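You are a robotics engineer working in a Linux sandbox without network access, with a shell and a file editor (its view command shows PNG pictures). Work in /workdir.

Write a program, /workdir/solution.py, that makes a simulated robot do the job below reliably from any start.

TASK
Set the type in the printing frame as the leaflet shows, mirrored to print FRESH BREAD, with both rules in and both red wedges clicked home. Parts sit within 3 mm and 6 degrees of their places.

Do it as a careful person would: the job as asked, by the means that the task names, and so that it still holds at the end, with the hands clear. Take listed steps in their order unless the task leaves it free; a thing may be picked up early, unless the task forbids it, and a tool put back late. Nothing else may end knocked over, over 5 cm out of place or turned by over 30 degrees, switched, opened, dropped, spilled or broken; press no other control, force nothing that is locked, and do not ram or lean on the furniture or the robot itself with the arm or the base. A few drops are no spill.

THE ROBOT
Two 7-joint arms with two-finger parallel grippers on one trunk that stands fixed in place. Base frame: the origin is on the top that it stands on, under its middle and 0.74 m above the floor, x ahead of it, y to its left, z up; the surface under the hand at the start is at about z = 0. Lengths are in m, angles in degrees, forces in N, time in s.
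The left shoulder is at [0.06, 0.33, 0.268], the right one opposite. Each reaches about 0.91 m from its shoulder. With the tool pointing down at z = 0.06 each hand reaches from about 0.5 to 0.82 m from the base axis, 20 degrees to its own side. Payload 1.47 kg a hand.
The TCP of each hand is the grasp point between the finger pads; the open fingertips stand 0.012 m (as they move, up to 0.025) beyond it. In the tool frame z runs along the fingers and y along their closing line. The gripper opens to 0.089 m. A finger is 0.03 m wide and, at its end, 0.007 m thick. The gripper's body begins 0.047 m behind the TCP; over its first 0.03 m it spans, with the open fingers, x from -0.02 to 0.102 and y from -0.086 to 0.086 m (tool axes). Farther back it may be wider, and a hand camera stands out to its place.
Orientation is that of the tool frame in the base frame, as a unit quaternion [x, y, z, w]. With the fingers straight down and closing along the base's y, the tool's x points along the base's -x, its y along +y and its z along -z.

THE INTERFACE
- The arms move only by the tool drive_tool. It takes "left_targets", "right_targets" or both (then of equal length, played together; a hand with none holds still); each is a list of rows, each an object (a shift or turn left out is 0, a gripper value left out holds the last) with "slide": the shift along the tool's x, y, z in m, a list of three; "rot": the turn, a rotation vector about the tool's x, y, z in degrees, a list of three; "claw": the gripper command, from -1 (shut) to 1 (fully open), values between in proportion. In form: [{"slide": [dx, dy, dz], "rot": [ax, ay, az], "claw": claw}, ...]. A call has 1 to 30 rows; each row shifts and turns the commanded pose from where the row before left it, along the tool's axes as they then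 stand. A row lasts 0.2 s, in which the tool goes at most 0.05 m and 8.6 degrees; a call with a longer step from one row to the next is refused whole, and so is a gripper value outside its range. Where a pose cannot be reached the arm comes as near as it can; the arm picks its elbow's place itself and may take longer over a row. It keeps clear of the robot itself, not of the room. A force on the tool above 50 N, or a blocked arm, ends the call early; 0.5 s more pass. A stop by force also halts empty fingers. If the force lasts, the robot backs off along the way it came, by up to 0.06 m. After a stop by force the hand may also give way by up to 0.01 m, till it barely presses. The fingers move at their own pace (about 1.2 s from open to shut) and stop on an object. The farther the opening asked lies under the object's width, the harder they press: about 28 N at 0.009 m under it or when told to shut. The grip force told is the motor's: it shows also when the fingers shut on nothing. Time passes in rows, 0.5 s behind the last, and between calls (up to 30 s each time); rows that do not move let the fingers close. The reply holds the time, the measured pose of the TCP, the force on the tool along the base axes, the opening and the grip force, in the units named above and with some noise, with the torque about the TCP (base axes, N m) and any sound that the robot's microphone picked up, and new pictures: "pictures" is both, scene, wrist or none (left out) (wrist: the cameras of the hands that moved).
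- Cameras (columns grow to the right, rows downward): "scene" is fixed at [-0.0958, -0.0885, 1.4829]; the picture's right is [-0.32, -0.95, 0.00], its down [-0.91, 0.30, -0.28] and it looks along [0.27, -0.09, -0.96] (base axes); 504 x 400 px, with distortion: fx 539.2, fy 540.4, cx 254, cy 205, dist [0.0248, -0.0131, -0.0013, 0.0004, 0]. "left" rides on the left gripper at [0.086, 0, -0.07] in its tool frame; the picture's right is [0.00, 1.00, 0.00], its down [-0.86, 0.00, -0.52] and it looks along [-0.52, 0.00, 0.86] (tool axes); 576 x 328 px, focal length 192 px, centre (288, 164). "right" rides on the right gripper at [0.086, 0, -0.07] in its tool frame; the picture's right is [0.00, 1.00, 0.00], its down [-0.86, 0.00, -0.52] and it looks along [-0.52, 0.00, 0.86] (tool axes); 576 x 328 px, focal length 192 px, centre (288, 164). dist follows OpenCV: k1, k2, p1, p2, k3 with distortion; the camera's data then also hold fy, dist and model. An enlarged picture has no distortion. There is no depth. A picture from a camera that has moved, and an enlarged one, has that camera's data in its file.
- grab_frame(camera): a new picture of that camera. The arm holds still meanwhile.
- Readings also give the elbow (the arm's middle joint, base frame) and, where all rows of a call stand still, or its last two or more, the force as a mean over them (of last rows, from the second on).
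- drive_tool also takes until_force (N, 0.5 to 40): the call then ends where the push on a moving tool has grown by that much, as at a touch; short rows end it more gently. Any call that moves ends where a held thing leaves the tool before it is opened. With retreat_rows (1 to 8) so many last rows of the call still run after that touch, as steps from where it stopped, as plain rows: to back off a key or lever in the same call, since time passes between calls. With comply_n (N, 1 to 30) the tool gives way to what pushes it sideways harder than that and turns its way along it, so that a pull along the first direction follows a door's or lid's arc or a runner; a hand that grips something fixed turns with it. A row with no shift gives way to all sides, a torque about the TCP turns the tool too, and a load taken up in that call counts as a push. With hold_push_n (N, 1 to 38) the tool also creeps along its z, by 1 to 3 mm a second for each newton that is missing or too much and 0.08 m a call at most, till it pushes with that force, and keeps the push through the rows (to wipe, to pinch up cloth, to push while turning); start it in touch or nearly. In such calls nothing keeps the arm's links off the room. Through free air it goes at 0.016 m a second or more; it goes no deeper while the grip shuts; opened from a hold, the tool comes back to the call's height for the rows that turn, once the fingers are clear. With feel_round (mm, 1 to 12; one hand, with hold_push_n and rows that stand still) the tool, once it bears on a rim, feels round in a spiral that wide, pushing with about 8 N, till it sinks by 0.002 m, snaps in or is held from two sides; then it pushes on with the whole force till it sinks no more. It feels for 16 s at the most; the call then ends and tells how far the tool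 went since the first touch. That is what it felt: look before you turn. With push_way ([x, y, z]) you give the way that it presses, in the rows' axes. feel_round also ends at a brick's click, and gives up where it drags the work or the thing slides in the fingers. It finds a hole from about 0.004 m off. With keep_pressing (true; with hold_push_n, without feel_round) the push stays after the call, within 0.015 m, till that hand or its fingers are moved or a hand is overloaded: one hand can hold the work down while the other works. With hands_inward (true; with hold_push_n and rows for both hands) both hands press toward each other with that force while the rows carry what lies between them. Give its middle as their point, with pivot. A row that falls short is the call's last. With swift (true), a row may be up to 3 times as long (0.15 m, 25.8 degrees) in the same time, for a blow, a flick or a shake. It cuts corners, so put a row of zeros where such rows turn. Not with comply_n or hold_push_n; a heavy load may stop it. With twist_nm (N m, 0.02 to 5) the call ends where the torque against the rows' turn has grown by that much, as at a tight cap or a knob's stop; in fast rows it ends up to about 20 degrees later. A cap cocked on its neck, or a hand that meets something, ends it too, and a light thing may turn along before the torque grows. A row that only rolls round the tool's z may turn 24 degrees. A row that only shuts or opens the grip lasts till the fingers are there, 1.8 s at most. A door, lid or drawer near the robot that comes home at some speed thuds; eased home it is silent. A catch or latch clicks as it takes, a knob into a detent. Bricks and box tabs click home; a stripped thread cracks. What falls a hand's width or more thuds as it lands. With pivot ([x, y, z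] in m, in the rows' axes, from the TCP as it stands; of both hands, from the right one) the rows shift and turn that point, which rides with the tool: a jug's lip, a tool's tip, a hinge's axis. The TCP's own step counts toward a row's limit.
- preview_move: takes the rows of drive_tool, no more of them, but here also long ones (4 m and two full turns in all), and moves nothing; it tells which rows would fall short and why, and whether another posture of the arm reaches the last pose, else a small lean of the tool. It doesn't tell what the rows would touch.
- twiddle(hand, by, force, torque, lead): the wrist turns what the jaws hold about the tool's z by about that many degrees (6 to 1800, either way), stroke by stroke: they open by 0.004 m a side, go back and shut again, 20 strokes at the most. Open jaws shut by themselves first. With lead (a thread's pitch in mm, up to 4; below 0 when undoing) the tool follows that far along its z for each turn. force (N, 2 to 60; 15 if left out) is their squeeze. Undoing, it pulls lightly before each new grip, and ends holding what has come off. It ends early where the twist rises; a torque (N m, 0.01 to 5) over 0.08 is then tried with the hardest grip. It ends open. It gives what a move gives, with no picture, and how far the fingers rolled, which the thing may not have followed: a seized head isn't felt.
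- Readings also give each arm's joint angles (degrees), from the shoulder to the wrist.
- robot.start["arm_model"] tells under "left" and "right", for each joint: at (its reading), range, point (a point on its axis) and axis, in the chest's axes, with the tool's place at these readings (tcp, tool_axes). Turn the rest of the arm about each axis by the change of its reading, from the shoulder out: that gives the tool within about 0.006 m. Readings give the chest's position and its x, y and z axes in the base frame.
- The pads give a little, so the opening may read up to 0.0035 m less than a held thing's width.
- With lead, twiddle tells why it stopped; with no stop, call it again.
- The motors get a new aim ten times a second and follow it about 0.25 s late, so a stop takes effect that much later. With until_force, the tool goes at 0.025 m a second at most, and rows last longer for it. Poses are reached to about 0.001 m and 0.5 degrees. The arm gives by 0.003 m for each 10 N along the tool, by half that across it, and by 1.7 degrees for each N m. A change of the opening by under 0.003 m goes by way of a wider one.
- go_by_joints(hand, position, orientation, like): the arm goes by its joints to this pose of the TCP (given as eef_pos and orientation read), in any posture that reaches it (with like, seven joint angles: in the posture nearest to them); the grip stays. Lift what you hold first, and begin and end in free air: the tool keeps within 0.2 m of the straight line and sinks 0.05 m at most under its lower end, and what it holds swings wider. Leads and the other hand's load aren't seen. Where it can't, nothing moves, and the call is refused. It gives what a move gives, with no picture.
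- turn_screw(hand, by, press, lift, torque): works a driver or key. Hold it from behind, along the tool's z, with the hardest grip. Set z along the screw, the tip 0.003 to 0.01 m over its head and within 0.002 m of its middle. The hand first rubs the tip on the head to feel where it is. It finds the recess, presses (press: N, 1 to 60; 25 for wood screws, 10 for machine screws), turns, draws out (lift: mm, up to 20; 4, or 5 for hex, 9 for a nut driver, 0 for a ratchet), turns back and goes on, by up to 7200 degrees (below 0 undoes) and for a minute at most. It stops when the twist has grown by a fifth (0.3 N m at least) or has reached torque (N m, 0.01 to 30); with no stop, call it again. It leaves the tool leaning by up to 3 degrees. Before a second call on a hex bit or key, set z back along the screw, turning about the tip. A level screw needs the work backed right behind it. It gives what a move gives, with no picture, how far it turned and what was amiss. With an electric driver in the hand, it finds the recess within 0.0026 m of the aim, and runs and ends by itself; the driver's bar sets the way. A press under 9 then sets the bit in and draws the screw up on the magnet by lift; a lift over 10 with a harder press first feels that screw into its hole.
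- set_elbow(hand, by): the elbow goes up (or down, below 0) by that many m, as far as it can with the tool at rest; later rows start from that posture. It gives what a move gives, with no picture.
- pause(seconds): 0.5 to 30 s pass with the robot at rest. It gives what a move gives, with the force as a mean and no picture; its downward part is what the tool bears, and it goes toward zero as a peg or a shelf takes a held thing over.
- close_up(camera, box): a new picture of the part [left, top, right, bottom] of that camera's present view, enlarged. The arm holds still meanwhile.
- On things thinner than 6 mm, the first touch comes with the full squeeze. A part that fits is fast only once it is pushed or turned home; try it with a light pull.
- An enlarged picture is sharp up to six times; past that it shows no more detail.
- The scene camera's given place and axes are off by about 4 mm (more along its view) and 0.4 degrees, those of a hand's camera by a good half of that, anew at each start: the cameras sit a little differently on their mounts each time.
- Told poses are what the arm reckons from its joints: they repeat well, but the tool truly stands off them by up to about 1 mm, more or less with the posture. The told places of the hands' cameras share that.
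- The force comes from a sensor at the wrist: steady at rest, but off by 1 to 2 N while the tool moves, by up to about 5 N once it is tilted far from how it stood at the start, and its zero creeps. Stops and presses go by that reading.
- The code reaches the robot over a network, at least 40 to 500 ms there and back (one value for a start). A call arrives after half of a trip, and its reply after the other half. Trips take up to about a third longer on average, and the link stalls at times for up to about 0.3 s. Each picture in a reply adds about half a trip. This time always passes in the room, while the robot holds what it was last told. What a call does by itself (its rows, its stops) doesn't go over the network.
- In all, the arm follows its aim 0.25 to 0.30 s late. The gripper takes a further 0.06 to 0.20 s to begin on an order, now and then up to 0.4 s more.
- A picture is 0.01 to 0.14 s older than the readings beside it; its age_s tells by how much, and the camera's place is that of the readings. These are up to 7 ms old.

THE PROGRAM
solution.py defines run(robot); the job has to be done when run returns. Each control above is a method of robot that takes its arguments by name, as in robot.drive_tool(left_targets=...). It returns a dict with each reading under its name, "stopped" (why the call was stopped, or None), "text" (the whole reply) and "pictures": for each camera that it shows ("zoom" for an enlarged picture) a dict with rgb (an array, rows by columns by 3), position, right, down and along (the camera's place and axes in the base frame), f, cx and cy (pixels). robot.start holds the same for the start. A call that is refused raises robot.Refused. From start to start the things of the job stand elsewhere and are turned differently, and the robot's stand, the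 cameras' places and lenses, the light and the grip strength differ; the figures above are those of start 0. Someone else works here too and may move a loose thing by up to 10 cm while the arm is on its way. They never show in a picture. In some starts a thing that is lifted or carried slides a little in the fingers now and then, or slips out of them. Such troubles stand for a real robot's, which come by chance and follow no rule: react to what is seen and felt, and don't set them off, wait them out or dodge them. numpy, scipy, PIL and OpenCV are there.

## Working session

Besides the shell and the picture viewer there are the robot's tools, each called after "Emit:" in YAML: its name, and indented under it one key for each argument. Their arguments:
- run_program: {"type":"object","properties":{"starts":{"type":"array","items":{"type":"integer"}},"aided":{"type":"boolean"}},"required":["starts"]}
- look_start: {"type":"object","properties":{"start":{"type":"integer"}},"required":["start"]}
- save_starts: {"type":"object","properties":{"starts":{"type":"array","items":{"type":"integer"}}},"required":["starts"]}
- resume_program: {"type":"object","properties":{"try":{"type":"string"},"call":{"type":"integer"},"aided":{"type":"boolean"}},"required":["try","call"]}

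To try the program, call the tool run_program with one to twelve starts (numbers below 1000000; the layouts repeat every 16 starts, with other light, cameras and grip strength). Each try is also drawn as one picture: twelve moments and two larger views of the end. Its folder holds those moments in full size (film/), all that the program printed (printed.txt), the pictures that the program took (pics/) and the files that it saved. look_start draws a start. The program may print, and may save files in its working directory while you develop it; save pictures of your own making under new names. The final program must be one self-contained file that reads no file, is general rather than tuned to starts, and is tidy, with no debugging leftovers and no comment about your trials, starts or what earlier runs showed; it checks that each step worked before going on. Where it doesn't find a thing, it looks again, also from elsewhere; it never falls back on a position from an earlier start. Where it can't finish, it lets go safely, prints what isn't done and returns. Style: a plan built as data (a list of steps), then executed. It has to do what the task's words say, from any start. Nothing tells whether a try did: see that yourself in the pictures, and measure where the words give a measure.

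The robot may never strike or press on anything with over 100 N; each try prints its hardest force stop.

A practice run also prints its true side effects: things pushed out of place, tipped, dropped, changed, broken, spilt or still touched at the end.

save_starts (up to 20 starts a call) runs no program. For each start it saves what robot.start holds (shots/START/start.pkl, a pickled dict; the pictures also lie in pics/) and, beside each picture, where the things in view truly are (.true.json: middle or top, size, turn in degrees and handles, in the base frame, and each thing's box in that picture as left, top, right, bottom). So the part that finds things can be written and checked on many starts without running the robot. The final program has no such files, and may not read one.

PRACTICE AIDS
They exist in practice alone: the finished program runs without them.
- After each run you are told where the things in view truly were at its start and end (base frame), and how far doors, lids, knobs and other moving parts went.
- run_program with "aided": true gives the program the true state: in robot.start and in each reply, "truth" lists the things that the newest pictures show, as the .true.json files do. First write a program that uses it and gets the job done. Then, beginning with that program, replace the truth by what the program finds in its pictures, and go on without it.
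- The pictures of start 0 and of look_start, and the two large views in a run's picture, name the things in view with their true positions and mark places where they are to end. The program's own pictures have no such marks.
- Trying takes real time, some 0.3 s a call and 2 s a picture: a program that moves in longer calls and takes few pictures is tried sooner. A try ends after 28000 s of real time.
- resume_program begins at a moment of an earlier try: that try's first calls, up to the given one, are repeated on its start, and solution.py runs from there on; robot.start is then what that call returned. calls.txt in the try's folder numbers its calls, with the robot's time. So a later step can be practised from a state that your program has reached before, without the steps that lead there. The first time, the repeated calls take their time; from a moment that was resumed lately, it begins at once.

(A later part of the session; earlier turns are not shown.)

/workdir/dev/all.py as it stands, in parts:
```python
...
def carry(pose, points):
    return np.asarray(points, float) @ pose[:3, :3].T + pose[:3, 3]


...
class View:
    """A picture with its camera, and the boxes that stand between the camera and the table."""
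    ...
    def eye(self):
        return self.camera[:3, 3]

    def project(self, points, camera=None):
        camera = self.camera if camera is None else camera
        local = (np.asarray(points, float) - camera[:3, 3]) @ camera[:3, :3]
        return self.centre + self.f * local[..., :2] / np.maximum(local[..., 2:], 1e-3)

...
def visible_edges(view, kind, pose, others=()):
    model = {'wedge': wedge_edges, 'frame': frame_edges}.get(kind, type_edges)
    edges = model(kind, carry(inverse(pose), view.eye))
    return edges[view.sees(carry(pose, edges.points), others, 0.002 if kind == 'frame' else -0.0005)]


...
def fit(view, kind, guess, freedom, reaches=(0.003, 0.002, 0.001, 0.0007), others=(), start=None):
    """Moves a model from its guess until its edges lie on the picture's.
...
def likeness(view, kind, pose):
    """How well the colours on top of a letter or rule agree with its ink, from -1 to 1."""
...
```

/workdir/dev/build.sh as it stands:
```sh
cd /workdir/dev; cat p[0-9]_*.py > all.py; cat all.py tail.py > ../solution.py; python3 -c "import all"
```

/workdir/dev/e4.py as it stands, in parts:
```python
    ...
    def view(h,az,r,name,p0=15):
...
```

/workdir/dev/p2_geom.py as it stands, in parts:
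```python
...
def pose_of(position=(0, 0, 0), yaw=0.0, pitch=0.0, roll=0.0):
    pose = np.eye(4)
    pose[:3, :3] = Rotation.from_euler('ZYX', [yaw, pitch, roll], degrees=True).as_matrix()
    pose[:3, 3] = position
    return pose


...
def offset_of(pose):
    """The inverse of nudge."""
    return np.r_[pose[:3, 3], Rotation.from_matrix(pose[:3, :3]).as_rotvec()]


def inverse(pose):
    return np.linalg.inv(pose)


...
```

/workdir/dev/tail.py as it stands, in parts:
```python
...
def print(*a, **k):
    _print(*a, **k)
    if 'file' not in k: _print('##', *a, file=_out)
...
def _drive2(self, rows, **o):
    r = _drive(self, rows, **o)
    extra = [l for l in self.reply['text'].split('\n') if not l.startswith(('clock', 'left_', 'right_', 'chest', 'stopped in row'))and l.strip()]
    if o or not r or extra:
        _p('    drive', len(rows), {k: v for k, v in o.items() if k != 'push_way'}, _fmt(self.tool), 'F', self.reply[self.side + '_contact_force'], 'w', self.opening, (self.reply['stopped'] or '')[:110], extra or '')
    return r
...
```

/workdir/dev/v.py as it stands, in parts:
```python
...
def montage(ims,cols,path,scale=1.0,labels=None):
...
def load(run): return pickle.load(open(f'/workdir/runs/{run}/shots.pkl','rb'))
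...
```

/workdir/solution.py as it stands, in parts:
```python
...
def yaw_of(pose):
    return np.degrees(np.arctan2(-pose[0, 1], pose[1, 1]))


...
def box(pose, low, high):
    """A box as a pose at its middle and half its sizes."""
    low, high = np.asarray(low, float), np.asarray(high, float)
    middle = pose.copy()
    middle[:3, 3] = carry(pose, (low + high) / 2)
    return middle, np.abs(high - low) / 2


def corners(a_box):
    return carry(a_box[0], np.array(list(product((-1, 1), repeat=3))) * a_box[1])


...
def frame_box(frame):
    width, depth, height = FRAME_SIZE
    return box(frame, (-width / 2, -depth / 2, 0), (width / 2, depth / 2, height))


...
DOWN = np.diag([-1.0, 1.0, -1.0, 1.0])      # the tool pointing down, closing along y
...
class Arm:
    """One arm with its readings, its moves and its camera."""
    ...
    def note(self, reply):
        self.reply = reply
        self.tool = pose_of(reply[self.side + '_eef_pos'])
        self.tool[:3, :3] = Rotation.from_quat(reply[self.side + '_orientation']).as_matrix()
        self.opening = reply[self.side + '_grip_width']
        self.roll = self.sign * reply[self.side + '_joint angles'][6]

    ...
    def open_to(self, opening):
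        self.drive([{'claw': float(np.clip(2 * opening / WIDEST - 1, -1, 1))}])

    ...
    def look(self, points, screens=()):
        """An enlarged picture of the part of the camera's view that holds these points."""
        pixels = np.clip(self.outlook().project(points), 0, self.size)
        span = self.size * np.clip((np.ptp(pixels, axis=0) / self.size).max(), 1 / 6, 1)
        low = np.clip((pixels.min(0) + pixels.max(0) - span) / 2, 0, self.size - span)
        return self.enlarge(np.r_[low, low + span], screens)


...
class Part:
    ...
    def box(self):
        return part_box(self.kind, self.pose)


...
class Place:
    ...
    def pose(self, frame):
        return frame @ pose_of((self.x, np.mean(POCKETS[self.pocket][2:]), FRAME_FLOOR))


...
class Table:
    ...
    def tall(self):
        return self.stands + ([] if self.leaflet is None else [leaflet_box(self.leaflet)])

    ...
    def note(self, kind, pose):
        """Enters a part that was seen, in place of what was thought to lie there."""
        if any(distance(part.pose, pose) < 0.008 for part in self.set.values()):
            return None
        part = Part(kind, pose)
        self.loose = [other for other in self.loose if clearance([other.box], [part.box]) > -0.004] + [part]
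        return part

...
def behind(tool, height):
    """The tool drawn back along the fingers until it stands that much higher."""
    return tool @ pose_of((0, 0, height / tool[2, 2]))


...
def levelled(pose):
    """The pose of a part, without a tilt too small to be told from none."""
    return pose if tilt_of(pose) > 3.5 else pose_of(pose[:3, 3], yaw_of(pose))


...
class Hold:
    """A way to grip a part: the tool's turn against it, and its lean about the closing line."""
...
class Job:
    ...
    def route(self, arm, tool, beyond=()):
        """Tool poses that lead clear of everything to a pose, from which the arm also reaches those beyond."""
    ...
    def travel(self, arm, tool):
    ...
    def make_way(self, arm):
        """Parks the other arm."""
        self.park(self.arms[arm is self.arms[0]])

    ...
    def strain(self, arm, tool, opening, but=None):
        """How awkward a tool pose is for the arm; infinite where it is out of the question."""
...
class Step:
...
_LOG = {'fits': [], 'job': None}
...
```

```bash
cd /workdir; cat runs/010_start7/log.txt | cut -c1-260 | head -80
```

```text
    drive 33 {} <0.2665 -0.6244 0.3200 y124.9 t164.8> F [0.1, -0.3, 0.0] w 0.0888  ["right joints allow a turn about the tool's z of: [230.0, -230.0]"]
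    drive 33 {} <0.2671 0.6248 0.3210 y-125.0 t165.0> F [0.0, -0.3, 0.1] w 0.0888  ["left joints allow a turn about the tool's z of: [230.0, -230.0]"]
    drive 19 {} <0.3047 0.0388 0.3181 y130.0 t165.4> F [0.0, -0.5, -0.4] w 0.0888  ["left joints allow a turn about the tool's z of: [230.0, -220.0]"]
    drive 19 {} <0.2672 0.6250 0.3184 y-124.9 t165.1> F [0.1, -0.2, -0.1] w 0.0888  ["left joints allow a turn about the tool's z of: [230.0, -230.0]"]
    drive 18 {} <0.3030 -0.0394 0.3206 y-129.8 t165.1> F [-0.3, -0.1, 0.0] w 0.0888  ["right joints allow a turn about the tool's z of: [220.0, -230.0]"]
> calibrate (left) t=33 cpu=8
    drive 18 {} <0.2658 -0.6243 0.3184 y125.1 t165.4> F [0.0, -0.1, -0.4] w 0.0888  ["right joints allow a turn about the tool's z of: [230.0, -230.0]"]
    drive 32 {} <0.2945 0.0005 0.1487 y-0.5 t179.7> F [0.0, -0.4, 0.2] w 0.0888  ["left joints allow a turn about the tool's z of: [50.0, -340.0]"]
    drive 13 {} <0.3085 -0.0126 0.1494 y90.0 t179.7> F [0.1, -0.1, 0.0] w 0.0888  ["left joints allow a turn about the tool's z of: [130.0, -210.0]"]
    drive 12 {} <0.3208 -0.0001 0.1487 y179.5 t179.7> F [0.0, -0.5, 0.0] w 0.0888  ["left joints allow a turn about the tool's z of: [220.0, -120.0]"]
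    drive 13 {} <0.3095 0.0136 0.1491 y-90.2 t180.0> F [-0.2, -0.3, 0.0] w 0.0888  ["left joints allow a turn about the tool's z of: [310.0, -40.0]"]
   mount 4 [-2.19 -1.11 -0.9 ] [ 0.08 -0.1  -0.03] frame <0.3084 0.0002 0.0000 y-90.1 t0.0> res [(0.2, -0.1, -0.2), (-0.4, -0.1, -0.2), (0.3, 0.2, 0.2), (-0.1, -0.0, 0.2)] leaflet <0.5659 -0.0265 0.0000 y-91.7 t0.0>
> calibrate (right) t=64 cpu=9
    drive 20 {} <0.2644 0.6244 0.3218 y-125.0 t164.6> F [0.1, -0.2, -0.1] w 0.0888  ["left joints allow a turn about the tool's z of: [230.0, -230.0]"]
    drive 20 {} <0.3096 -0.0135 0.1461 y89.6 t179.5> F [-0.2, 0.5, 0.2] w 0.0888  ["right joints allow a turn about the tool's z of: [40.0, -310.0]"]
    drive 13 {} <0.3212 -0.0005 0.1507 y-179.9 t179.8> F [0.2, 0.3, 0.2] w 0.0888  ["right joints allow a turn about the tool's z of: [170.0, -220.0]"]
    drive 12 {} <0.3093 0.0119 0.1505 y-89.9 t179.8> F [0.0, 0.4, 0.1] w 0.0888  ["right joints allow a turn about the tool's z of: [210.0, -130.0]"]
    drive 12 {} <0.2960 0.0007 0.1509 y-0.5 t179.9> F [0.0, 0.5, 0.1] w 0.0888  ["right joints allow a turn about the tool's z of: [340.0, -50.0]"]
   mount 4 [ 1.71 -1.12  1.94] [ 0.02  0.   -0.03] frame <0.3100 0.0002 0.0000 y-90.1 t0.0> res [(-0.4, 0.1, 0.0), (0.3, 0.1, -0.1), (-0.1, -0.1, -0.0), (0.1, -0.1, 0.1)] leaflet <0.5659 -0.0265 0.0000 y-91.7 t0.0>
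> search (fn) t=86 cpu=10
    drive 18 {} <0.3036 -0.0389 0.3194 y-130.3 t165.0> F [-0.4, 0.2, -0.1] w 0.0888  ["right joints allow a turn about the tool's z of: [220.0, -230.0]"]
    drive 1 {} <0.3038 -0.0390 0.3192 y-130.1 t164.9> F [-0.3, 0.0, 0.0] w 0.0888  ["right joints allow a turn about the tool's z of: [220.0, -230.0]"]
  < identify (right, type, [ 0.35 -0.16]) -> Part(rule <0.3222 -0.1645 0.0034 y5.4 t0.4>)
  < identify (right, type, [ 0.13 -0.23]) -> Part(E <0.1250 -0.2330 0.0005 y-63.9 t2.5>)
  < identify (right, type, [ 0.11 -0.05]) -> Part(R <0.1117 -0.0542 -0.0020 y-63.6 t1.1>)
  < identify (right, type, [ 0.26 -0.3 ]) -> Part(B <0.2619 -0.3086 0.0025 y14.4 t0.6>)
  < identify (right, type, [ 0.45 -0.09]) -> Part(H <0.4531 -0.0908 -0.0009 y8.3 t3.3>)
  < identify (right, type, [0.18 0.16]) -> Part(rule <0.2280 0.1568 0.0031 y2.2 t1.0>)
  < identify (right, type, [0.08 0.18]) -> Part(D <0.0790 0.1746 -0.0007 y166.7 t0.6>)
  < identify (right, wedge, [ 0.49 -0.01]) -> Part(wedge <0.4896 -0.0069 -0.0028 y155.1 t3.3>)
  < identify (right, wedge, [ 0.43 -0.46]) -> Part(wedge <0.4302 -0.4948 -0.0037 y156.3 t1.0>)
  < identify (right, type, [ 0.42 -0.4 ]) -> Part(F <0.4192 -0.4034 0.0022 y-2.7 t0.8>)
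  < identify (right, type, [ 0.6  -0.41]) -> None
  < identify (right, type, [ 0.6  -0.36]) -> None
  < identify (right, type, [0.17 0.31]) -> Part(A <0.1686 0.3140 -0.0001 y156.5 t0.3>)
    drive 9 {} <0.4205 -0.3304 0.3201 y179.9 t165.2> F [-0.2, 0.0, -0.4] w 0.0888  ["right joints allow a turn about the tool's z of: [230.0, -230.0]"]
    drive 1 {} <0.4204 -0.3297 0.3203 y-180.0 t165.2> F [-0.4, -0.2, -0.3] w 0.0888  ["right joints allow a turn about the tool's z of: [230.0, -230.0]"]
  < identify (right, type, [ 0.61 -0.39]) -> None
  < identify (right, type, [ 0.6  -0.45]) -> None
  < identify (right, type, [ 0.6  -0.42]) -> None
  < identify (right, type, [ 0.36 -0.25]) -> Part(P <0.3632 -0.2471 0.0016 y-173.8 t2.5>)
  < identify (right, type, [ 0.33 -0.3 ]) -> Part(R <0.3239 -0.3019 0.0006 y-66.1 t1.2>)
  < identify (right, type, [ 0.6  -0.45]) -> None
  < identify (right, type, [ 0.6  -0.42]) -> None
  < identify (right, type, [ 0.6 -0.4]) -> None
  < identify (right, type, [ 0.61 -0.37]) -> None
  < identify (right, type, [ 0.64 -0.46]) -> None
  < identify (right, type, [0.45 0.14]) -> Part(S <0.4489 0.1348 0.0014 y-49.9 t1.4>)
    drive 8 {} <0.2914 -0.6064 0.3208 y129.9 t164.7> F [0.2, 0.3, -0.3] w 0.0888  ["right joints allow a turn about the tool's z of: [230.0, -230.0]"]
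    drive 1 {} <0.2917 -0.6064 0.3213 y130.0 t164.7> F [0.1, 0.2, -0.3] w 0.0888  ["right joints allow a turn about the tool's z of: [230.0, -230.0]"]
  < identify (right, type, [ 0.67 -0.39]) -> None
  < identify (right, type, [ 0.67 -0.42]) -> None
  < identify (right, type, [ 0.66 -0.45]) -> None
  < identify (right, type, [ 0.66 -0.48]) -> None
  < identify (right, type, [ 0.63 -0.47]) -> None
    drive 1 {} <0.2663 -0.6244 0.3197 y125.4 t165.2> F [0.1, 0.2, -0.3] w 0.0888  ["right joints allow a turn about the tool's z of: [230.0, -230.0]"]
    drive 18 {} <0.3058 0.0390 0.3205 y130.4 t165.2> F [-0.3, -0.3, -0.1] w 0.0888  ["left joints allow a turn about the tool's z of: [230.0, -220.0]"]
    drive 1 {} <0.3058 0.0390 0.3205 y130.4 t165.1> F [-0.2, -0.3, -0.1] w 0.0888  ["left joints allow a turn about the tool's z of: [230.0, -220.0]"]
  < identify (left, type, [0.41 0.41]) -> Part(E <0.4045 0.4138 0.0008 y45.0 t2.1>)
  < identify (left, type, [0.46 0.46]) -> None
> set_part (the F in the far row) t=122 cpu=17
> search (fn, None) t=122 cpu=17
    drive 18 {} <0.2691 0.6244 0.3194 y-125.5 t165.2> F [-0.4, -0.1, 0.0] w 0.0888  ["left joints allow a turn about the tool's z of: [230.0, -230.0]"]
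> pick (right, Part(F <0.4192 -0.4034 0.0022 y-2.7 t0.8>), Hold(kind='F', turn=180, pitch=0), <0.4192 -0.4034 0.0022 y-2.7 t0.0>) t=128 cpu=17
    drive 1 {} <0.2664 -0.6244 0.3197 y125.0 t165.1> F [-0.2, 0.3, -0.1] w 0.0472  ["right joints allow a turn about the tool's z of: [230.0, -230.0]"]
    drive 10 {} <0.4151 -0.4030 0.0825 y177.4 t179.6> F [-0.2, 0.3, 0.3] w 0.0472  ["right joints allow a turn about the tool's z of: [190.0, -160.0]"]
  < identify (right, type, [ 0.42 -0.4 ]) -> Part(F <0.4183 -0.4036 0.0005 y-2.8 t0.1>)
    drive 4 {} <0.4149 -0.4037 0.0559 y177.3 t179.7> F [-0.3, 0.5, 0.4] w 0.0472  ["right joints allow a turn about the tool's z of: [180.0, -160.0]"]
    drive 7 {'until_force': 6} <0.4153 -0.4039 0.0372 y177.3 t179.7> F [-0.2, 0.5, 0.2] w 0.0472  ["right joints allow a turn about the tool's z of: [180.0, -170.0]"]
    drive 1 {} <0.4151 -0.4038 0.0371 y177.2 t179.5> F [-0.2, 0.5, 0.7] w 0.036  ["right joints allow a turn about the tool's z of: [180.0, -170.0]"]
    drive 4 {} <0.4152 -0.4036 0.0817 y177.3 t179.9> F [-0.3, 0.5, 0.0] w 0.036  ["right joints allow a turn about the tool's z of: [190.0, -160.0]"]
> insert (right, the F in the far row) t=139 cpu=17
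    drive 13 {} <0.3378 -0.0653 0.0819 y89.7 t179.5> F [-0.1, 0.4, -0.1] w 0.036  ["right joints allow a turn about the tool's z of: [40.0, -300.0]"]
    fit sight_load F pic 85 [-0.49 -0.59 -0.35] [-0.21  0.65  0.02] sup 0.68
    fit sight_frame frame pic 86 [ 0.41  0.25 -0.85] [-0.03 -0.04 -0.03] sup 0.71
    drive 3 {} <0.3379 -0.0630 0.0717 y90.2 t178.9> F [-0.3, 0.5, 0.2] w 0.036  ["right joints allow a turn about the tool's z of: [30.0, -310.0]"]
    drive 4 {'until_force': 6} <0.3372 -0.0629 0.0582 y89.7 t179.3> F [-0.3, 0.5, 0.1] w 0.036  ["right joints allow a turn about the tool's z of: [30.0, -350.0]"]
    drive 1 {} <0.3371 -0.0628 0.0578 y89.7 t179.3> F [-0.4, 1.2, 0.0] w 0.036  ["right joints allow a turn about the tool's z of: [30.0, -350.0]"]
    drive 1 {} <0.3371 -0.0629 0.0573 y89.7 t179.3> F [-0.3, 0.7, 0.1] w 0.036  ["right joints allow a turn about the tool's z of: [30.0, -350.0]"]
    drive 1 {} <0.3382 -0.0628 0.0571 y89.7 t179.3> F [-0.3, 0.7, 0.0] w 0.036  ["right joints allow a turn about the tool's z of: [30.0, -350.0]"]
```

```bash
cd /workdir; sed -i "s/and l.strip()\]/and l.strip() and 'joints allow' not in l]/" dev/tail.py; grep -v "^    drive [0-9]* {} " runs/010_start7/log.txt | cut -c1-200 | sed -n '/> insert/,$p' | head -24
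cat > dev/d.py <<'EOF'
from all import *
import pickle,glob,v
np.set_printoptions(precision=2, suppress=True, linewidth=220, legacy='1.25')
def dump(run): return pickle.load(open(f'/workdir/runs/{run}/dump.pkl','rb'))
def view_of(p):
    t=p['told']; w=View(dict(rgb=cv2.imdecode(p['jpg'],-1),position=t[:3,3],right=t[:3,0],down=t[:3,1],along=t[:3,2],f=p['f'],cx=p['centre'][0]+.5,cy=p['centre'][1]+.5),p['mount'],p['screens']); return w
def overlay(view,kind,pose,k=2,others=()):
    im=cv2.resize(view.rgb.astype(np.uint8),None,fx=k,fy=k,interpolation=cv2.INTER_CUBIC)
    if pose is not None:
        e=visible_edges(view,kind,pose,others)
        for q in (view.project(carry(pose,e.points))+.5)*k-.5: cv2.circle(im,tuple(np.round(q*16).astype(int)),20,(0,255,0),-1,cv2.LINE_AA,4)
    return im
def show(run,nums,path='/tmp/a.png',cols=2,scale=0.6):
    D=dump(run); ims=[]
    for n in nums:
        f=[x for x in D['fits'] if x[2]==n]; w=view_of(D['pics'][n])
        ims.append(overlay(w,f[-1][1],f[-1][4]) if f else overlay(w,None,None))
    v.montage(ims,cols,path,scale,nums)
if __name__=='__main__':
    import sys; show(sys.argv[1],list(map(int,sys.argv[2].split(','))),cols=int(sys.argv[3]) if len(sys.argv)>3 else 2,scale=float(sys.argv[4]) if len(sys.argv)>4 else 0.6)
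EOF
cd dev; python3 d.py 010_start7 85,86,87,88
```

```text
> insert (right, the F in the far row) t=139 cpu=17
    fit sight_load F pic 85 [-0.49 -0.59 -0.35] [-0.21  0.65  0.02] sup 0.68
    fit sight_frame frame pic 86 [ 0.41  0.25 -0.85] [-0.03 -0.04 -0.03] sup 0.71
    drive 4 {'until_force': 6} <0.3372 -0.0629 0.0582 y89.7 t179.3> F [-0.3, 0.5, 0.1] w 0.036  ["right joints allow a turn about the tool's z of: [30.0, -350.0]"]
    settle [ 0.24  0.35 -0.11] [-0.26  0.05  0.2 ] 5.3s
    drive 11 {'until_force': 4} <0.3383 -0.0623 0.0455 y89.8 t179.5> F [-0.6, 3.0, 0.9] w 0.036  ["right joints allow a turn about the tool's z of: [30.0, -360.0]"]
    drive 5 {'until_force': 4} <0.3381 -0.0625 0.0452 y90.0 t179.7> F [-0.3, 1.6, 0.2] w 0.036 stopped in row 4 (right hand): the force on the tool changed by as much as was asked; the commanded pose 
  < insert  -> Part(F <0.3375 -0.0656 0.0083 y-90.0 t0.5>)
    fit sight_frame frame pic 87 [ 0.29  0.35 -0.68] [ 0.03 -0.03 -0.03] sup 0.75
    fit misfit F pic 88 [ 3.15 -0.47 -3.17] [ -0.44 -11.8    0.21] sup 0.61
  < misfit (right, the F in the far row, <0.3375 -0.0656 0.0083 y-90.0 t0.5>) -> (<0.3370 -0.0687 0.0051 y-89.8 t11.4>, sits badly)
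## the F in the far row: it sits badly
> unload () t=158 cpu=17
> search (fn, [ 0.34 -0.07]) t=158 cpu=17
## the F in the far row: the F is out of reach
> unload () t=158 cpu=17
> search (fn, None) t=158 cpu=17
## the F in the far row: the F is out of reach
> unload () t=158 cpu=17
> search (fn, None) t=158 cpu=17
## the F in the far row: the F is out of reach
> unload () t=158 cpu=17
> search (fn, None) t=158 cpu=17
## the F in the far row: the F is out of reach
```

View /tmp/a.png

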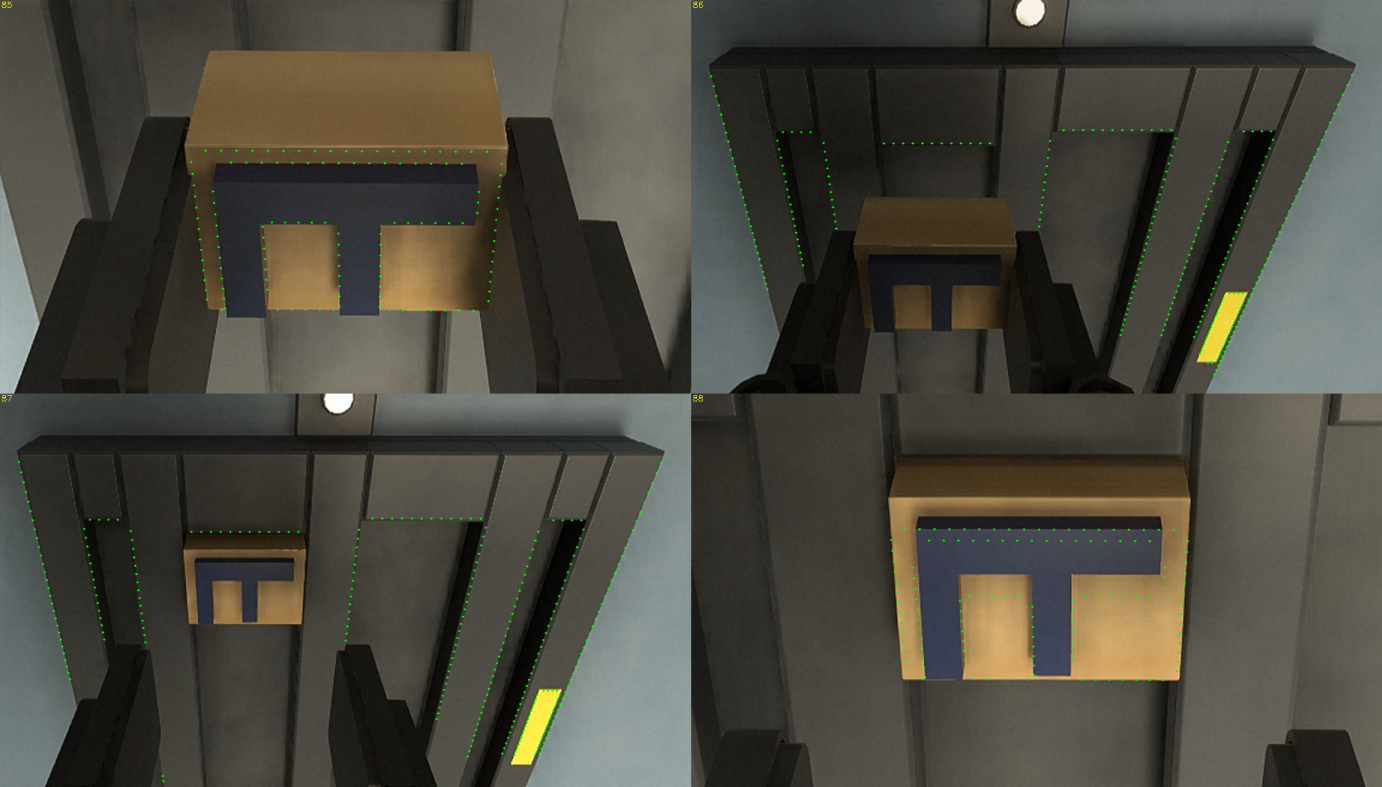

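```bash
cd /workdir; sed -n '/> insert/,/misfit F/p' runs/010_start7/log.txt | cut -c1-420 | sed 's/\["right joints.*//' ; cd dev; python3 - <<'EOF'
from d import *
D=dump('010_start7')
F=[f for f in D['fits'] if f[2]==87][0][4]
w=view_of(D['pics'][88]); print(D['pics'][88]['tool'][:3,3]*1000)
g=D['fits'][-1][3]
for dx in (0,0.002,0.004):
    p,s=fit(w,'F',g@pose_of((dx,0,0)),(0.003,0.002,0.003,3,3,3)); d=offset_of(inverse(F)@p); print(d[:3]*1000,np.degrees(d[3:]),s,likeness(w,'F',p),p[:3,3]*1000)
for f in D['fits'][:2]: print(f[0],f[4][:3,3]*1000, D['pics'][f[2]]['tool'][:3,3]*1000)
EOF
```

```text
> insert (right, the F in the far row) t=139 cpu=17
    drive 13 {} <0.3378 -0.0653 0.0819 y89.7 t179.5> F [-0.1, 0.4, -0.1] w 0.036  
    fit sight_load F pic 85 [-0.49 -0.59 -0.35] [-0.21  0.65  0.02] sup 0.68
    fit sight_frame frame pic 86 [ 0.41  0.25 -0.85] [-0.03 -0.04 -0.03] sup 0.71
    drive 3 {} <0.3379 -0.0630 0.0717 y90.2 t178.9> F [-0.3, 0.5, 0.2] w 0.036  
    drive 4 {'until_force': 6} <0.3372 -0.0629 0.0582 y89.7 t179.3> F [-0.3, 0.5, 0.1] w 0.036  
    drive 1 {} <0.3371 -0.0628 0.0578 y89.7 t179.3> F [-0.4, 1.2, 0.0] w 0.036  
    drive 1 {} <0.3371 -0.0629 0.0573 y89.7 t179.3> F [-0.3, 0.7, 0.1] w 0.036  
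    drive 1 {} <0.3382 -0.0628 0.0571 y89.7 t179.3> F [-0.3, 0.7, 0.0] w 0.036  
    drive 1 {} <0.3381 -0.0628 0.0571 y89.7 t179.3> F [-0.4, 0.5, 0.3] w 0.036  
    drive 1 {} <0.3372 -0.0629 0.0572 y89.8 t179.3> F [-0.3, 0.5, 0.4] w 0.036  
    drive 1 {} <0.3373 -0.0630 0.0572 y89.7 t179.3> F [-0.1, 0.3, 0.3] w 0.036  
    settle [ 0.24  0.35 -0.11] [-0.26  0.05  0.2 ] 5.3s
    drive 11 {'until_force': 4} <0.3383 -0.0623 0.0455 y89.8 t179.5> F [-0.6, 3.0, 0.9] w 0.036  
    drive 5 {'until_force': 4} <0.3381 -0.0625 0.0452 y90.0 t179.7> F [-0.3, 1.6, 0.2] w 0.036 stopped in row 4 (right hand): the force on the tool changed by as much as was asked; the commanded pose now l 
    drive 1 {} <0.3377 -0.0628 0.0450 y89.9 t179.3> F [-0.2, 0.6, 0.5] w 0.0428  
    drive 3 {} <0.3378 -0.0631 0.0597 y89.9 t179.3> F [-0.1, 0.7, 0.2] w 0.0428  
    drive 2 {} <0.3373 -0.0622 0.0902 y89.9 t179.2> F [-0.3, 0.4, 0.4] w 0.0428  
  < insert  -> Part(F <0.3375 -0.0656 0.0083 y-90.0 t0.5>)
    fit sight_frame frame pic 87 [ 0.29  0.35 -0.68] [ 0.03 -0.03 -0.03] sup 0.75
    fit misfit F pic 88 [ 3.15 -0.47 -3.17] [ -0.44 -11.8    0.21] sup 0.61
[337.3 -62.2  90.2]
[68.65 26.76  5.7 ] [ -0.75 -11.37   0.37] 0.6101694915254238 0.8119211831646177 [336.97 -68.74   5.08]
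[66.96 26.86  5.32] [-0.49  0.11  0.22] 0.8135593220338984 0.9647482232618635 [337.08 -67.05   4.7 ]
[66.99 26.86  5.35] [-0.5   0.08  0.23] 0.8135593220338984 0.9646967585899386 [337.07 -67.08   4.73]
sight_load [337.09 -67.94  44.93] [337.8 -65.3  81.9]
sight_frame [310.24  -0.16  -0.85] [337.8 -65.3  81.9]
```

```bash
cd /workdir/dev; cat > e7.py <<'EOF'


_TRUTH = {}
_note = Arm.note
def _note2(self, reply):
    _note(self, reply)
Arm.note = _note2
def collect(job):
    robot = job.arms[0].robot
    frame = job.table.frame
    for arm in job.arms:
        for turn in (0, 180):
            for height in (0.13, 0.2, 0.38):
                tool = pose_of(yaw=yaw_of(frame) + turn) @ DOWN
                camera = tool @ arm.camera
                tool[:3, 3] = frame[:3, 3] + [0, 0, height] - camera[:3, 3] + tool[:3, 0] * 0.09
                job.make_way(arm)
                if job.strain(arm, tool, arm.opening) < np.inf and job.route(arm, tool):
                    job.travel(arm, tool); arm.note(robot.pause(seconds=0.5))
                    v = arm.look(corners(frame_box(frame)), job.table.tall())
                    _LOG['fits'].append(('frame', arm.side, v.number, frame, frame, 0))
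    for arm in job.arms:
        for part in list(job.table.loose):
            if np.sign(part.pose[1, 3]) != arm.sign: continue
            for turn in (0, 90, 180, 270):
                if part.kind == 'rule' and turn % 180: continue
                hold = Hold(part.kind, turn, 0)
                tool = behind(levelled(part.pose) @ hold.tool, 0.03)
                job.make_way(arm)
                if job.strain(arm, tool, 0.06) < np.inf and job.route(arm, tool):
                    if abs(arm.opening - 0.06) > 0.005: arm.open_to(0.06)
                    job.travel(arm, tool); arm.note(robot.pause(seconds=0.5))
                    v = arm.look(corners((part.box[0], part.box[1] + 0.006)))
                    _LOG['fits'].append(('part', part.kind, v.number, part.pose, part.pose, 0))
            truth = robot.grab_frame(camera=arm.side).get('truth') or []
            _LOG['fits'].append(('truth', truth, -1, None, None, 0))
_plan = make_plan
def make_plan(job):
    return _plan(job)[:5] + [Step('collect', collect, (job,))]
EOF
sh build.sh; cat e7.py >> ../solution.py
```

```text
(no output)
```

Emit:
run_program:
  starts: [3,4,7,9]
  aided: true

```text
start 3: the program ran to its end; ended at 588 s after 538 calls; force stops 0; side effects: none; picture: runs/011_start3/film.png
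truly, at the start (base frame, m): letter f block middle [0.313, 0.028, 0.012], turned -178.0 degrees; letter r block middle [0.39, -0.133, 0.016], turned 114.0 degrees; letter e block middle [0.418, 0.078, 0.012], turned 51.0 degrees; letter s block middle [0.464, 0.236, 0.012], turned 179.0 degrees; letter h block middle [0.097, -0.118, 0.012], turned -134.0 degrees; letter b block middle [0.47, -0.303, 0.012], turned -153.0 degrees; letter r block middle [0.265, -0.169, 0.016], turned -169.0 degrees; letter e block middle [0.434, 0.585, 0.016], turned 111.0 degrees; letter a block middle [0.238, 0.508, 0.016], turned -105.0 degrees; letter d block middle [0.272, 0.364, 0.012], turned -7.0 degrees; line rule middle [0.405, 0.339, 0.012], turned 153.0 degrees; line rule middle [0.142, 0.083, 0.012], turned 77.0 degrees; locking wedge middle [0.202, -0.279, 0.011], turned -74.0 degrees; locking wedge middle [0.182, 0.206, 0.011], turned -56.0 degrees; letter p block middle [0.355, -0.053, 0.016], turned -173.0 degrees; letter k block middle [0.342, 0.461, 0.016], turned -87.0 degrees
truly, at the end (base frame, m): letter f block middle [0.313, 0.028, 0.012], turned -178.0 degrees; letter r block middle [0.39, -0.133, 0.016], turned 114.0 degrees; letter e block middle [0.418, 0.078, 0.012], turned 51.0 degrees; letter s block middle [0.464, 0.236, 0.012], turned 179.0 degrees; letter h block middle [0.097, -0.118, 0.012], turned -134.0 degrees; letter b block middle [0.47, -0.303, 0.012], turned -153.0 degrees; letter r block middle [0.265, -0.169, 0.016], turned -169.0 degrees; letter e block middle [0.434, 0.585, 0.016], turned 111.0 degrees; letter a block middle [0.238, 0.508, 0.016], turned -105.0 degrees; letter d block middle [0.272, 0.364, 0.012], turned -7.0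 degrees; line rule middle [0.405, 0.339, 0.012], turned 153.0 degrees; line rule middle [0.142, 0.083, 0.012], turned 77.0 degrees; locking wedge middle [0.202, -0.279, 0.011], turned -74.0 degrees; locking wedge middle [0.166, 0.286, 0.011], turned -51.0 degrees; printed proof pad middle [0.64, -0.22, 0.003], turned -95.0 degrees; type tray middle [0.355, -0.125, 0.006], turned -90.0 degrees
FRESH BREAD is set and locked.

start 4: the program ran to its end; ended at 664 s after 487 calls; force stops 0; side effects: none; picture: runs/011_start4/film.png
truly, at the start (base frame, m): letter f block middle [0.307, -0.39, 0.016], turned 120.0 degrees; letter r block middle [0.381, -0.402, 0.016], turned 153.0 degrees; letter e block middle [0.125, -0.193, 0.012], turned -3.0 degrees; letter s block middle [0.154, 0.071, 0.012], turned 35.0 degrees; letter h block middle [0.351, -0.162, 0.012], turned -19.0 degrees; letter b block middle [0.331, -0.505, 0.012], turned 150.0 degrees; letter r block middle [0.422, -0.32, 0.016], turned 114.0 degrees; letter e block middle [0.305, 0.351, 0.016], turned 107.0 degrees; letter a block middle [0.371, 0.343, 0.016], turned -173.0 degrees; letter d block middle [0.482, 0.075, 0.012], turned -161.0 degrees; line rule middle [0.46, -0.066, 0.012], turned -73.0 degrees; line rule middle [0.11, -0.088, 0.012], turned -21.0 degrees; locking wedge middle [0.519, -0.262, 0.011], turned -168.0 degrees; locking wedge middle [0.134, 0.131, 0.011], turned -171.0 degrees; leaflet middle [0.64, -0.007, 0.133], turned -87.0 degrees; letter p block middle [0.355, -0.253, 0.016], turned -173.0 degrees
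truly, at the end (base frame, m): letter f block middle [0.307, -0.39, 0.016], turned 120.0 degrees; letter r block middle [0.381, -0.402, 0.016], turned 153.0 degrees; letter e block middle [0.125, -0.193, 0.012], turned -3.0 degrees; letter s block middle [0.154, 0.071, 0.012], turned 35.0 degrees; letter h block middle [0.351, -0.162, 0.012], turned -19.0 degrees; letter r block middle [0.422, -0.32, 0.016], turned 114.0 degrees; letter e block middle [0.305, 0.351, 0.016], turned 107.0 degrees; letter a block middle [0.371, 0.343, 0.016], turned -173.0 degrees; letter d block middle [0.482, 0.075, 0.012], turned -161.0 degrees; line rule middle [0.46, -0.066, 0.012], turned -73.0 degrees; line rule middle [0.11, -0.088, 0.012], turned -21.0 degrees; locking wedge middle [0.519, -0.262, 0.011], turned -168.0 degrees; locking wedge middle [0.134, 0.131, 0.011], turned -171.0 degrees; letter p block middle [0.355, -0.253, 0.016], turned -173.0 degrees; type tray middle [0.355, -0.325, 0.006], turned -90.0 degrees; printed proof pad middle [0.64, -0.42, 0.003], turned -95.0 degrees
FRESH BREAD is set and locked.

start 7: the program ran to its end; ended at 429 s after 422 calls; force stops 0; side effects: none; picture: runs/011_start7/film.png
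truly, at the start (base frame, m): letter f block middle [0.42, -0.403, 0.016], turned -3.0 degrees; letter r block middle [0.324, -0.301, 0.016], turned -66.0 degrees; letter e block middle [0.123, -0.235, 0.012], turned -64.0 degrees; letter s block middle [0.448, 0.142, 0.012], turned -51.0 degrees; letter h block middle [0.455, -0.09, 0.012], turned 9.0 degrees; letter b block middle [0.262, -0.309, 0.016], turned 15.0 degrees; letter r block middle [0.111, -0.054, 0.012], turned -63.0 degrees; letter e block middle [0.405, 0.413, 0.016], turned 47.0 degrees; letter a block middle [0.166, 0.317, 0.012], turned 157.0 degrees; letter d block middle [0.077, 0.176, 0.012], turned 167.0 degrees; line rule middle [0.226, 0.159, 0.012], turned 3.0 degrees; line rule middle [0.323, -0.166, 0.012], turned -174.0 degrees; locking wedge middle [0.431, -0.492, 0.011], turned -24.0 degrees; locking wedge middle [0.489, -0.007, 0.011], turned 154.0 degrees; leaflet middle [0.663, -0.019, 0.133], turned -91.0 degrees; type tray middle [0.362, -0.318, 0.006], turned -90.0 degrees
truly, at the end (base frame, m): letter f block middle [0.42, -0.403, 0.016], turned -3.0 degrees; letter r block middle [0.324, -0.301, 0.016], turned -66.0 degrees; letter e block middle [0.123, -0.235, 0.012], turned -64.0 degrees; letter s block middle [0.448, 0.142, 0.012], turned -51.0 degrees; letter h block middle [0.455, -0.09, 0.012], turned 9.0 degrees; letter b block middle [0.262, -0.309, 0.016], turned 15.0 degrees; letter r block middle [0.111, -0.054, 0.012], turned -63.0 degrees; letter e block middle [0.405, 0.413, 0.016], turned 47.0 degrees; letter a block middle [0.166, 0.317, 0.012], turned 157.0 degrees; letter d block middle [0.077, 0.176, 0.012], turned 167.0 degrees; line rule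 middle [0.282, 0.162, 0.012], turned 3.0 degrees; line rule middle [0.323, -0.166, 0.012], turned -174.0 degrees; locking wedge middle [0.431, -0.492, 0.011], turned -24.0 degrees; locking wedge middle [0.489, -0.007, 0.011], turned 154.0 degrees; letter p block middle [0.362, -0.246, 0.016], turned -173.0 degrees; type tray middle [0.362, -0.318, 0.006], turned -90.0 degrees
FRESH BREAD is set and locked.

start 9: the program ran to its end; ended at 481 s after 462 calls; force stops 0; side effects: none; picture: runs/011_start9/film.png
truly, at the start (base frame, m): letter f block middle [0.293, -0.389, 0.016], turned -111.0 degrees; letter r block middle [0.474, -0.338, 0.012], turned 100.0 degrees; letter e block middle [0.154, -0.218, 0.012], turned 157.0 degrees; letter s block middle [0.402, 0.303, 0.016], turned -144.0 degrees; letter h block middle [0.375, -0.398, 0.016], turned -115.0 degrees; letter b block middle [0.376, -0.286, 0.016], turned -5.0 degrees; letter r block middle [0.229, -0.387, 0.016], turned -6.0 degrees; letter e block middle [0.329, 0.44, 0.012], turned -180.0 degrees; letter a block middle [0.088, 0.047, 0.012], turned 82.0 degrees; letter d block middle [0.241, 0.465, 0.012], turned -54.0 degrees; line rule middle [0.327, 0.09, 0.012], turned -19.0 degrees; line rule middle [0.431, -0.14, 0.012], turned 71.0 degrees; locking wedge middle [0.331, -0.545, 0.011], turned 175.0 degrees; locking wedge middle [0.451, -0.006, 0.011], turned 23.0 degrees; leaflet middle [0.589, -0.089, 0.133], turned -90.0 degrees; printed proof pad middle [0.59, -0.47, 0.003], turned -95.0 degrees
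truly, at the end (base frame, m): letter f block middle [0.293, -0.389, 0.016], turned -111.0 degrees; letter r block middle [0.474, -0.338, 0.012], turned 100.0 degrees; letter e block middle [0.154, -0.218, 0.012], turned 157.0 degrees; letter s block middle [0.402, 0.303, 0.016], turned -144.0 degrees; letter h block middle [0.375, -0.398, 0.016], turned -115.0 degrees; letter b block middle [0.376, -0.286, 0.016], turned -5.0 degrees; letter r block middle [0.229, -0.387, 0.016], turned -6.0 degrees; letter e block middle [0.329, 0.44, 0.012], turned -180.0 degrees; letter a block middle [0.088, 0.047, 0.012], turned 82.0 degrees; letter d block middle [0.241, 0.465, 0.012], turned -54.0 degrees; line rule middle [0.327, 0.09, 0.012], turned -19.0 degrees; line rule middle [0.431, -0.14, 0.012], turned 71.0 degrees; locking wedge middle [0.451, -0.006, 0.011], turned 23.0 degrees; letter p block middle [0.305, -0.303, 0.016], turned -173.0 degrees; type tray middle [0.305, -0.375, 0.006], turned -90.0 degrees; leaflet middle [0.589, -0.089, 0.133], turned -90.0 degrees
FRESH BREAD is set and locked.
```

```bash
cd /workdir/dev; grep -h "mount\|unreach" ../runs/011_*/log.txt | cut -c1-220; python3 - <<'EOF'
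from d import *
D=dump('011_start7')
ims=[];seen={}
for f in D['fits']:
    if f[0]=='part' and f[1] in('wedge','rule','H','S'):
        seen[f[1]]=seen.get(f[1],0)+1
        if seen[f[1]]<={'wedge':3,'rule':2,'H':2,'S':2}[f[1]]: ims.append(view_of(D['pics'][f[2]]).rgb)
v.montage(ims,3,'/tmp/a.png',0.9)
for r in (3,4,7,9):
    D=dump('011_start%d'%r)
    for f in D['fits']:
        if f[0]=='frame':
            w=view_of(D['pics'][f[2]]); p,s=fit(w,'frame',f[3],(0.01,0.01,0.005,0.3,0.3,2),(0.004,0.002,0.001,0.001)); d=offset_of(inverse(f[3])@p)
            print(r,f[1],round(w.eye[2],2),d[:3]*1000,np.degrees(d[3:]),round(s,2))
EOF
```

```text
   mount 4 [-0.93 -1.43  4.04] [-0.05 -0.23 -0.11] frame <0.3103 0.2001 0.0000 y-90.0 t0.0> res [(0.2, -0.1, 0.1), (-0.5, -0.1, 0.2), (0.2, 0.3, -0.1), (-0.0, -0.0, -0.1)] leaflet <0.5525 0.2052 0.0000 y-90.0 t0.0>
   mount 4 [-1.    1.03  3.52] [ 0.03 -0.1  -0.05] frame <0.3099 0.2000 0.0000 y-90.2 t0.0> res [(-0.5, 0.2, 0.1), (0.3, 0.1, -0.1), (-0.0, 0.1, 0.0), (0.2, -0.4, 0.0)] leaflet <0.5525 0.2052 0.0000 y-90.0 t0.0>
   mount 3 [-1.51 -1.52  3.05] [-0.04 -0.25 -0.11] frame <0.3107 -0.0007 0.0000 y-90.0 t0.0> res [(0.0, -0.1, 0.2), (-0.2, 0.1, 0.1), (0.2, 0.1, -0.3)] leaflet <0.5465 -0.0188 0.0000 y-86.9 t0.0>
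   mount 4 [-0.5   0.82  1.67] [0.03 0.09 0.06] frame <0.3103 0.0000 0.0000 y-89.9 t0.0> res [(-0.3, -0.1, -0.0), (0.0, 0.2, -0.2), (0.0, 0.1, 0.2), (0.2, -0.2, 0.1)] leaflet <0.5465 -0.0188 0.0000 y-86.9 t0.0>
   mount 4 [-2.13 -1.02 -0.84] [ 0.1  -0.13 -0.04] frame <0.3084 0.0002 0.0000 y-90.1 t0.0> res [(0.4, 0.0, -0.0), (-0.3, -0.2, -0.0), (0.1, 0.1, -0.2), (-0.2, 0.1, 0.2)] leaflet <0.5660 -0.0245 0.0000 y-91.7 t0.0>
   mount 4 [ 1.65 -1.03  1.91] [ 0.01 -0.02 -0.04] frame <0.3099 0.0002 0.0000 y-90.1 t0.0> res [(-0.4, 0.1, -0.1), (0.3, 0.1, 0.2), (-0.1, 0.0, 0.1), (0.2, -0.2, -0.1)] leaflet <0.5660 -0.0245 0.0000 y-91.7 t0.0>
   mount 4 [-1.29 -1.7   1.81] [0.   0.08 0.07] frame <0.2601 -0.0489 0.0000 y-89.9 t0.0> res [(0.2, -0.2, 0.2), (-0.2, -0.0, 0.0), (0.0, 0.0, -0.2), (0.0, 0.2, -0.0)] leaflet <0.4937 -0.0914 0.0000 y-90.1 t0.0>
   mount 4 [ 1.32  1.06 -0.46] [-0.24 -0.06 -0.06] frame <0.2597 -0.0502 0.0000 y-90.1 t0.0> res [(-0.5, -0.0, -0.2), (0.2, 0.2, -0.1), (-0.0, 0.0, 0.2), (0.3, -0.2, 0.0)] leaflet <0.4937 -0.0914 0.0000 y-90.1 t0.0>
3 left 0.13 [ 0.15  0.79 -1.11] [0.01 0.08 0.23] 0.84
3 left 0.2 [-0.04  0.43 -0.17] [-0.05  0.07  0.25] 0.86
3 left 0.38 [-0.38  0.71  2.06] [-0.07 -0.01  0.22] 0.67
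3 left 0.13 [-0.02  0.63 -0.74] [-0.09  0.03  0.29] 0.74
3 left 0.2 [-0.7   0.82 -0.08] [-0.11 -0.13  0.26] 0.76
3 left 0.37 [0.08 0.47 2.22] [-0.11  0.03  0.24] 0.61
3 right 0.13 [-0.12  0.06 -0.74] [-0.12 -0.   -0.02] 0.84
3 right 0.2 [ 0.02  0.25 -0.01] [-0.13 -0.06  0.  ] 0.83
3 right 0.38 [0.08 0.02 2.38] [-0.13 -0.05  0.01] 0.67
3 right 0.13 [-0.67  0.25 -1.04] [-0.23 -0.1   0.02] 0.83
3 right 0.2 [-0.53 -0.05  0.2 ] [-0.19 -0.1  -0.01] 0.68
3 right 0.38 [ 0.18 -0.5   2.38] [-0.09 -0.03  0.03] 0.67
4 left 0.13 [ 0.43  0.26 -1.  ] [ 0.25 -0.03 -0.11] 0.8
4 left 0.2 [0.28 0.48 0.29] [ 0.24 -0.1  -0.07] 0.5
4 left 0.38 [0.61 1.47 2.5 ] [ 0.17 -0.07 -0.07] 0.57
4 left 0.13 [ 0.13  0.63 -0.87] [-0.04 -0.17  0.04] 0.48
4 left 0.2 [0.22 0.7  0.02] [ 0.04 -0.18 -0.04] 0.68
4 left 0.38 [1.62 0.42 2.34] [ 0.07 -0.15 -0.04] 0.62
4 right 0.13 [-0.   -0.16 -1.09] [ 0.01 -0.01 -0.03] 0.83
4 right 0.2 [ 0.37 -0.09 -0.05] [ 0.08 -0.07 -0.  ] 0.8
4 right 0.38 [0.54 0.   2.32] [ 0.07 -0.07 -0.  ] 0.6
4 right 0.13 [-0.74 -0.23 -0.81] [ 0.12 -0.11  0.02] 0.48
4 right 0.2 [-0.73  0.18 -0.35] [ 0.13 -0.15 -0.02] 0.74
4 right 0.38 [0.79 0.1  2.16] [ 0.11 -0.1  -0.01] 0.67
7 left 0.13 [ 0.16 -1.39 -0.77] [-0.16  0.04 -0.08] 0.79
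7 left 0.2 [ 0.21 -1.45 -0.08] [-0.16  0.04 -0.05] 0.88
7 left 0.38 [ 0.22 -1.59  2.05] [-0.17  0.02 -0.06] 0.67
7 left 0.13 [-0.59 -1.52 -1.01] [-0.13 -0.09 -0.07] 0.66
7 left 0.2 [-0.2  -1.59 -0.3 ] [-0.13 -0.19 -0.11] 0.85
7 left 0.38 [ 0.49 -1.8   1.85] [-0.1  -0.06 -0.06] 0.67
7 right 0.12 [ 0.17 -0.11 -0.93] [-0.04  0.09  0.02] 0.85
7 right 0.2 [0.32 0.19 0.17] [-0.01 -0.01  0.02] 0.84
7 right 0.38 [0.23 0.21 1.86] [-0.07 -0.01 -0.02] 0.81
7 right 0.13 [-0.88  0.02 -0.94] [-0.12 -0.13  0.04] 0.47
7 right 0.2 [-0.89  0.23 -0.18] [ 0.04 -0.11 -0.03] 0.78
7 right 0.38 [0.31 0.54 1.76] [-0.03 -0.04 -0.04] 0.67
9 left 0.13 [-1.18  0.45 -1.07] [-0.23  0.07  0.04] 0.79
9 left 0.2 [-1.05  0.22 -0.11] [-0.17 -0.09  0.08] 0.86
9 left 0.38 [-1.07  0.11  1.97] [-0.22  0.1   0.08] 0.68
9 left 0.13 [-0.84  0.46 -0.92] [ 0.03 -0.05  0.07] 0.71
9 left 0.2 [-1.63  0.38 -0.18] [ 0.01 -0.17  0.12] 0.75
9 left 0.38 [-0.99  0.86  2.01] [-0.04 -0.14  0.07] 0.61
9 right 0.13 [ 0.4  -0.28 -0.81] [-0.08 -0.    0.02] 0.83
9 right 0.2 [-0.13  0.07  0.05] [-0.08 -0.02  0.01] 0.82
9 right 0.38 [0.37 0.24 1.98] [-0.14 -0.02 -0.05] 0.67
9 right 0.13 [-0.02  0.06 -0.67] [-0.14 -0.14 -0.  ] 0.64
9 right 0.2 [-0.5   0.04 -0.02] [-0.07 -0.26 -0.04] 0.74
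9 right 0.38 [0.72 0.17 2.15] [-0.12 -0.17 -0.06] 0.67
```

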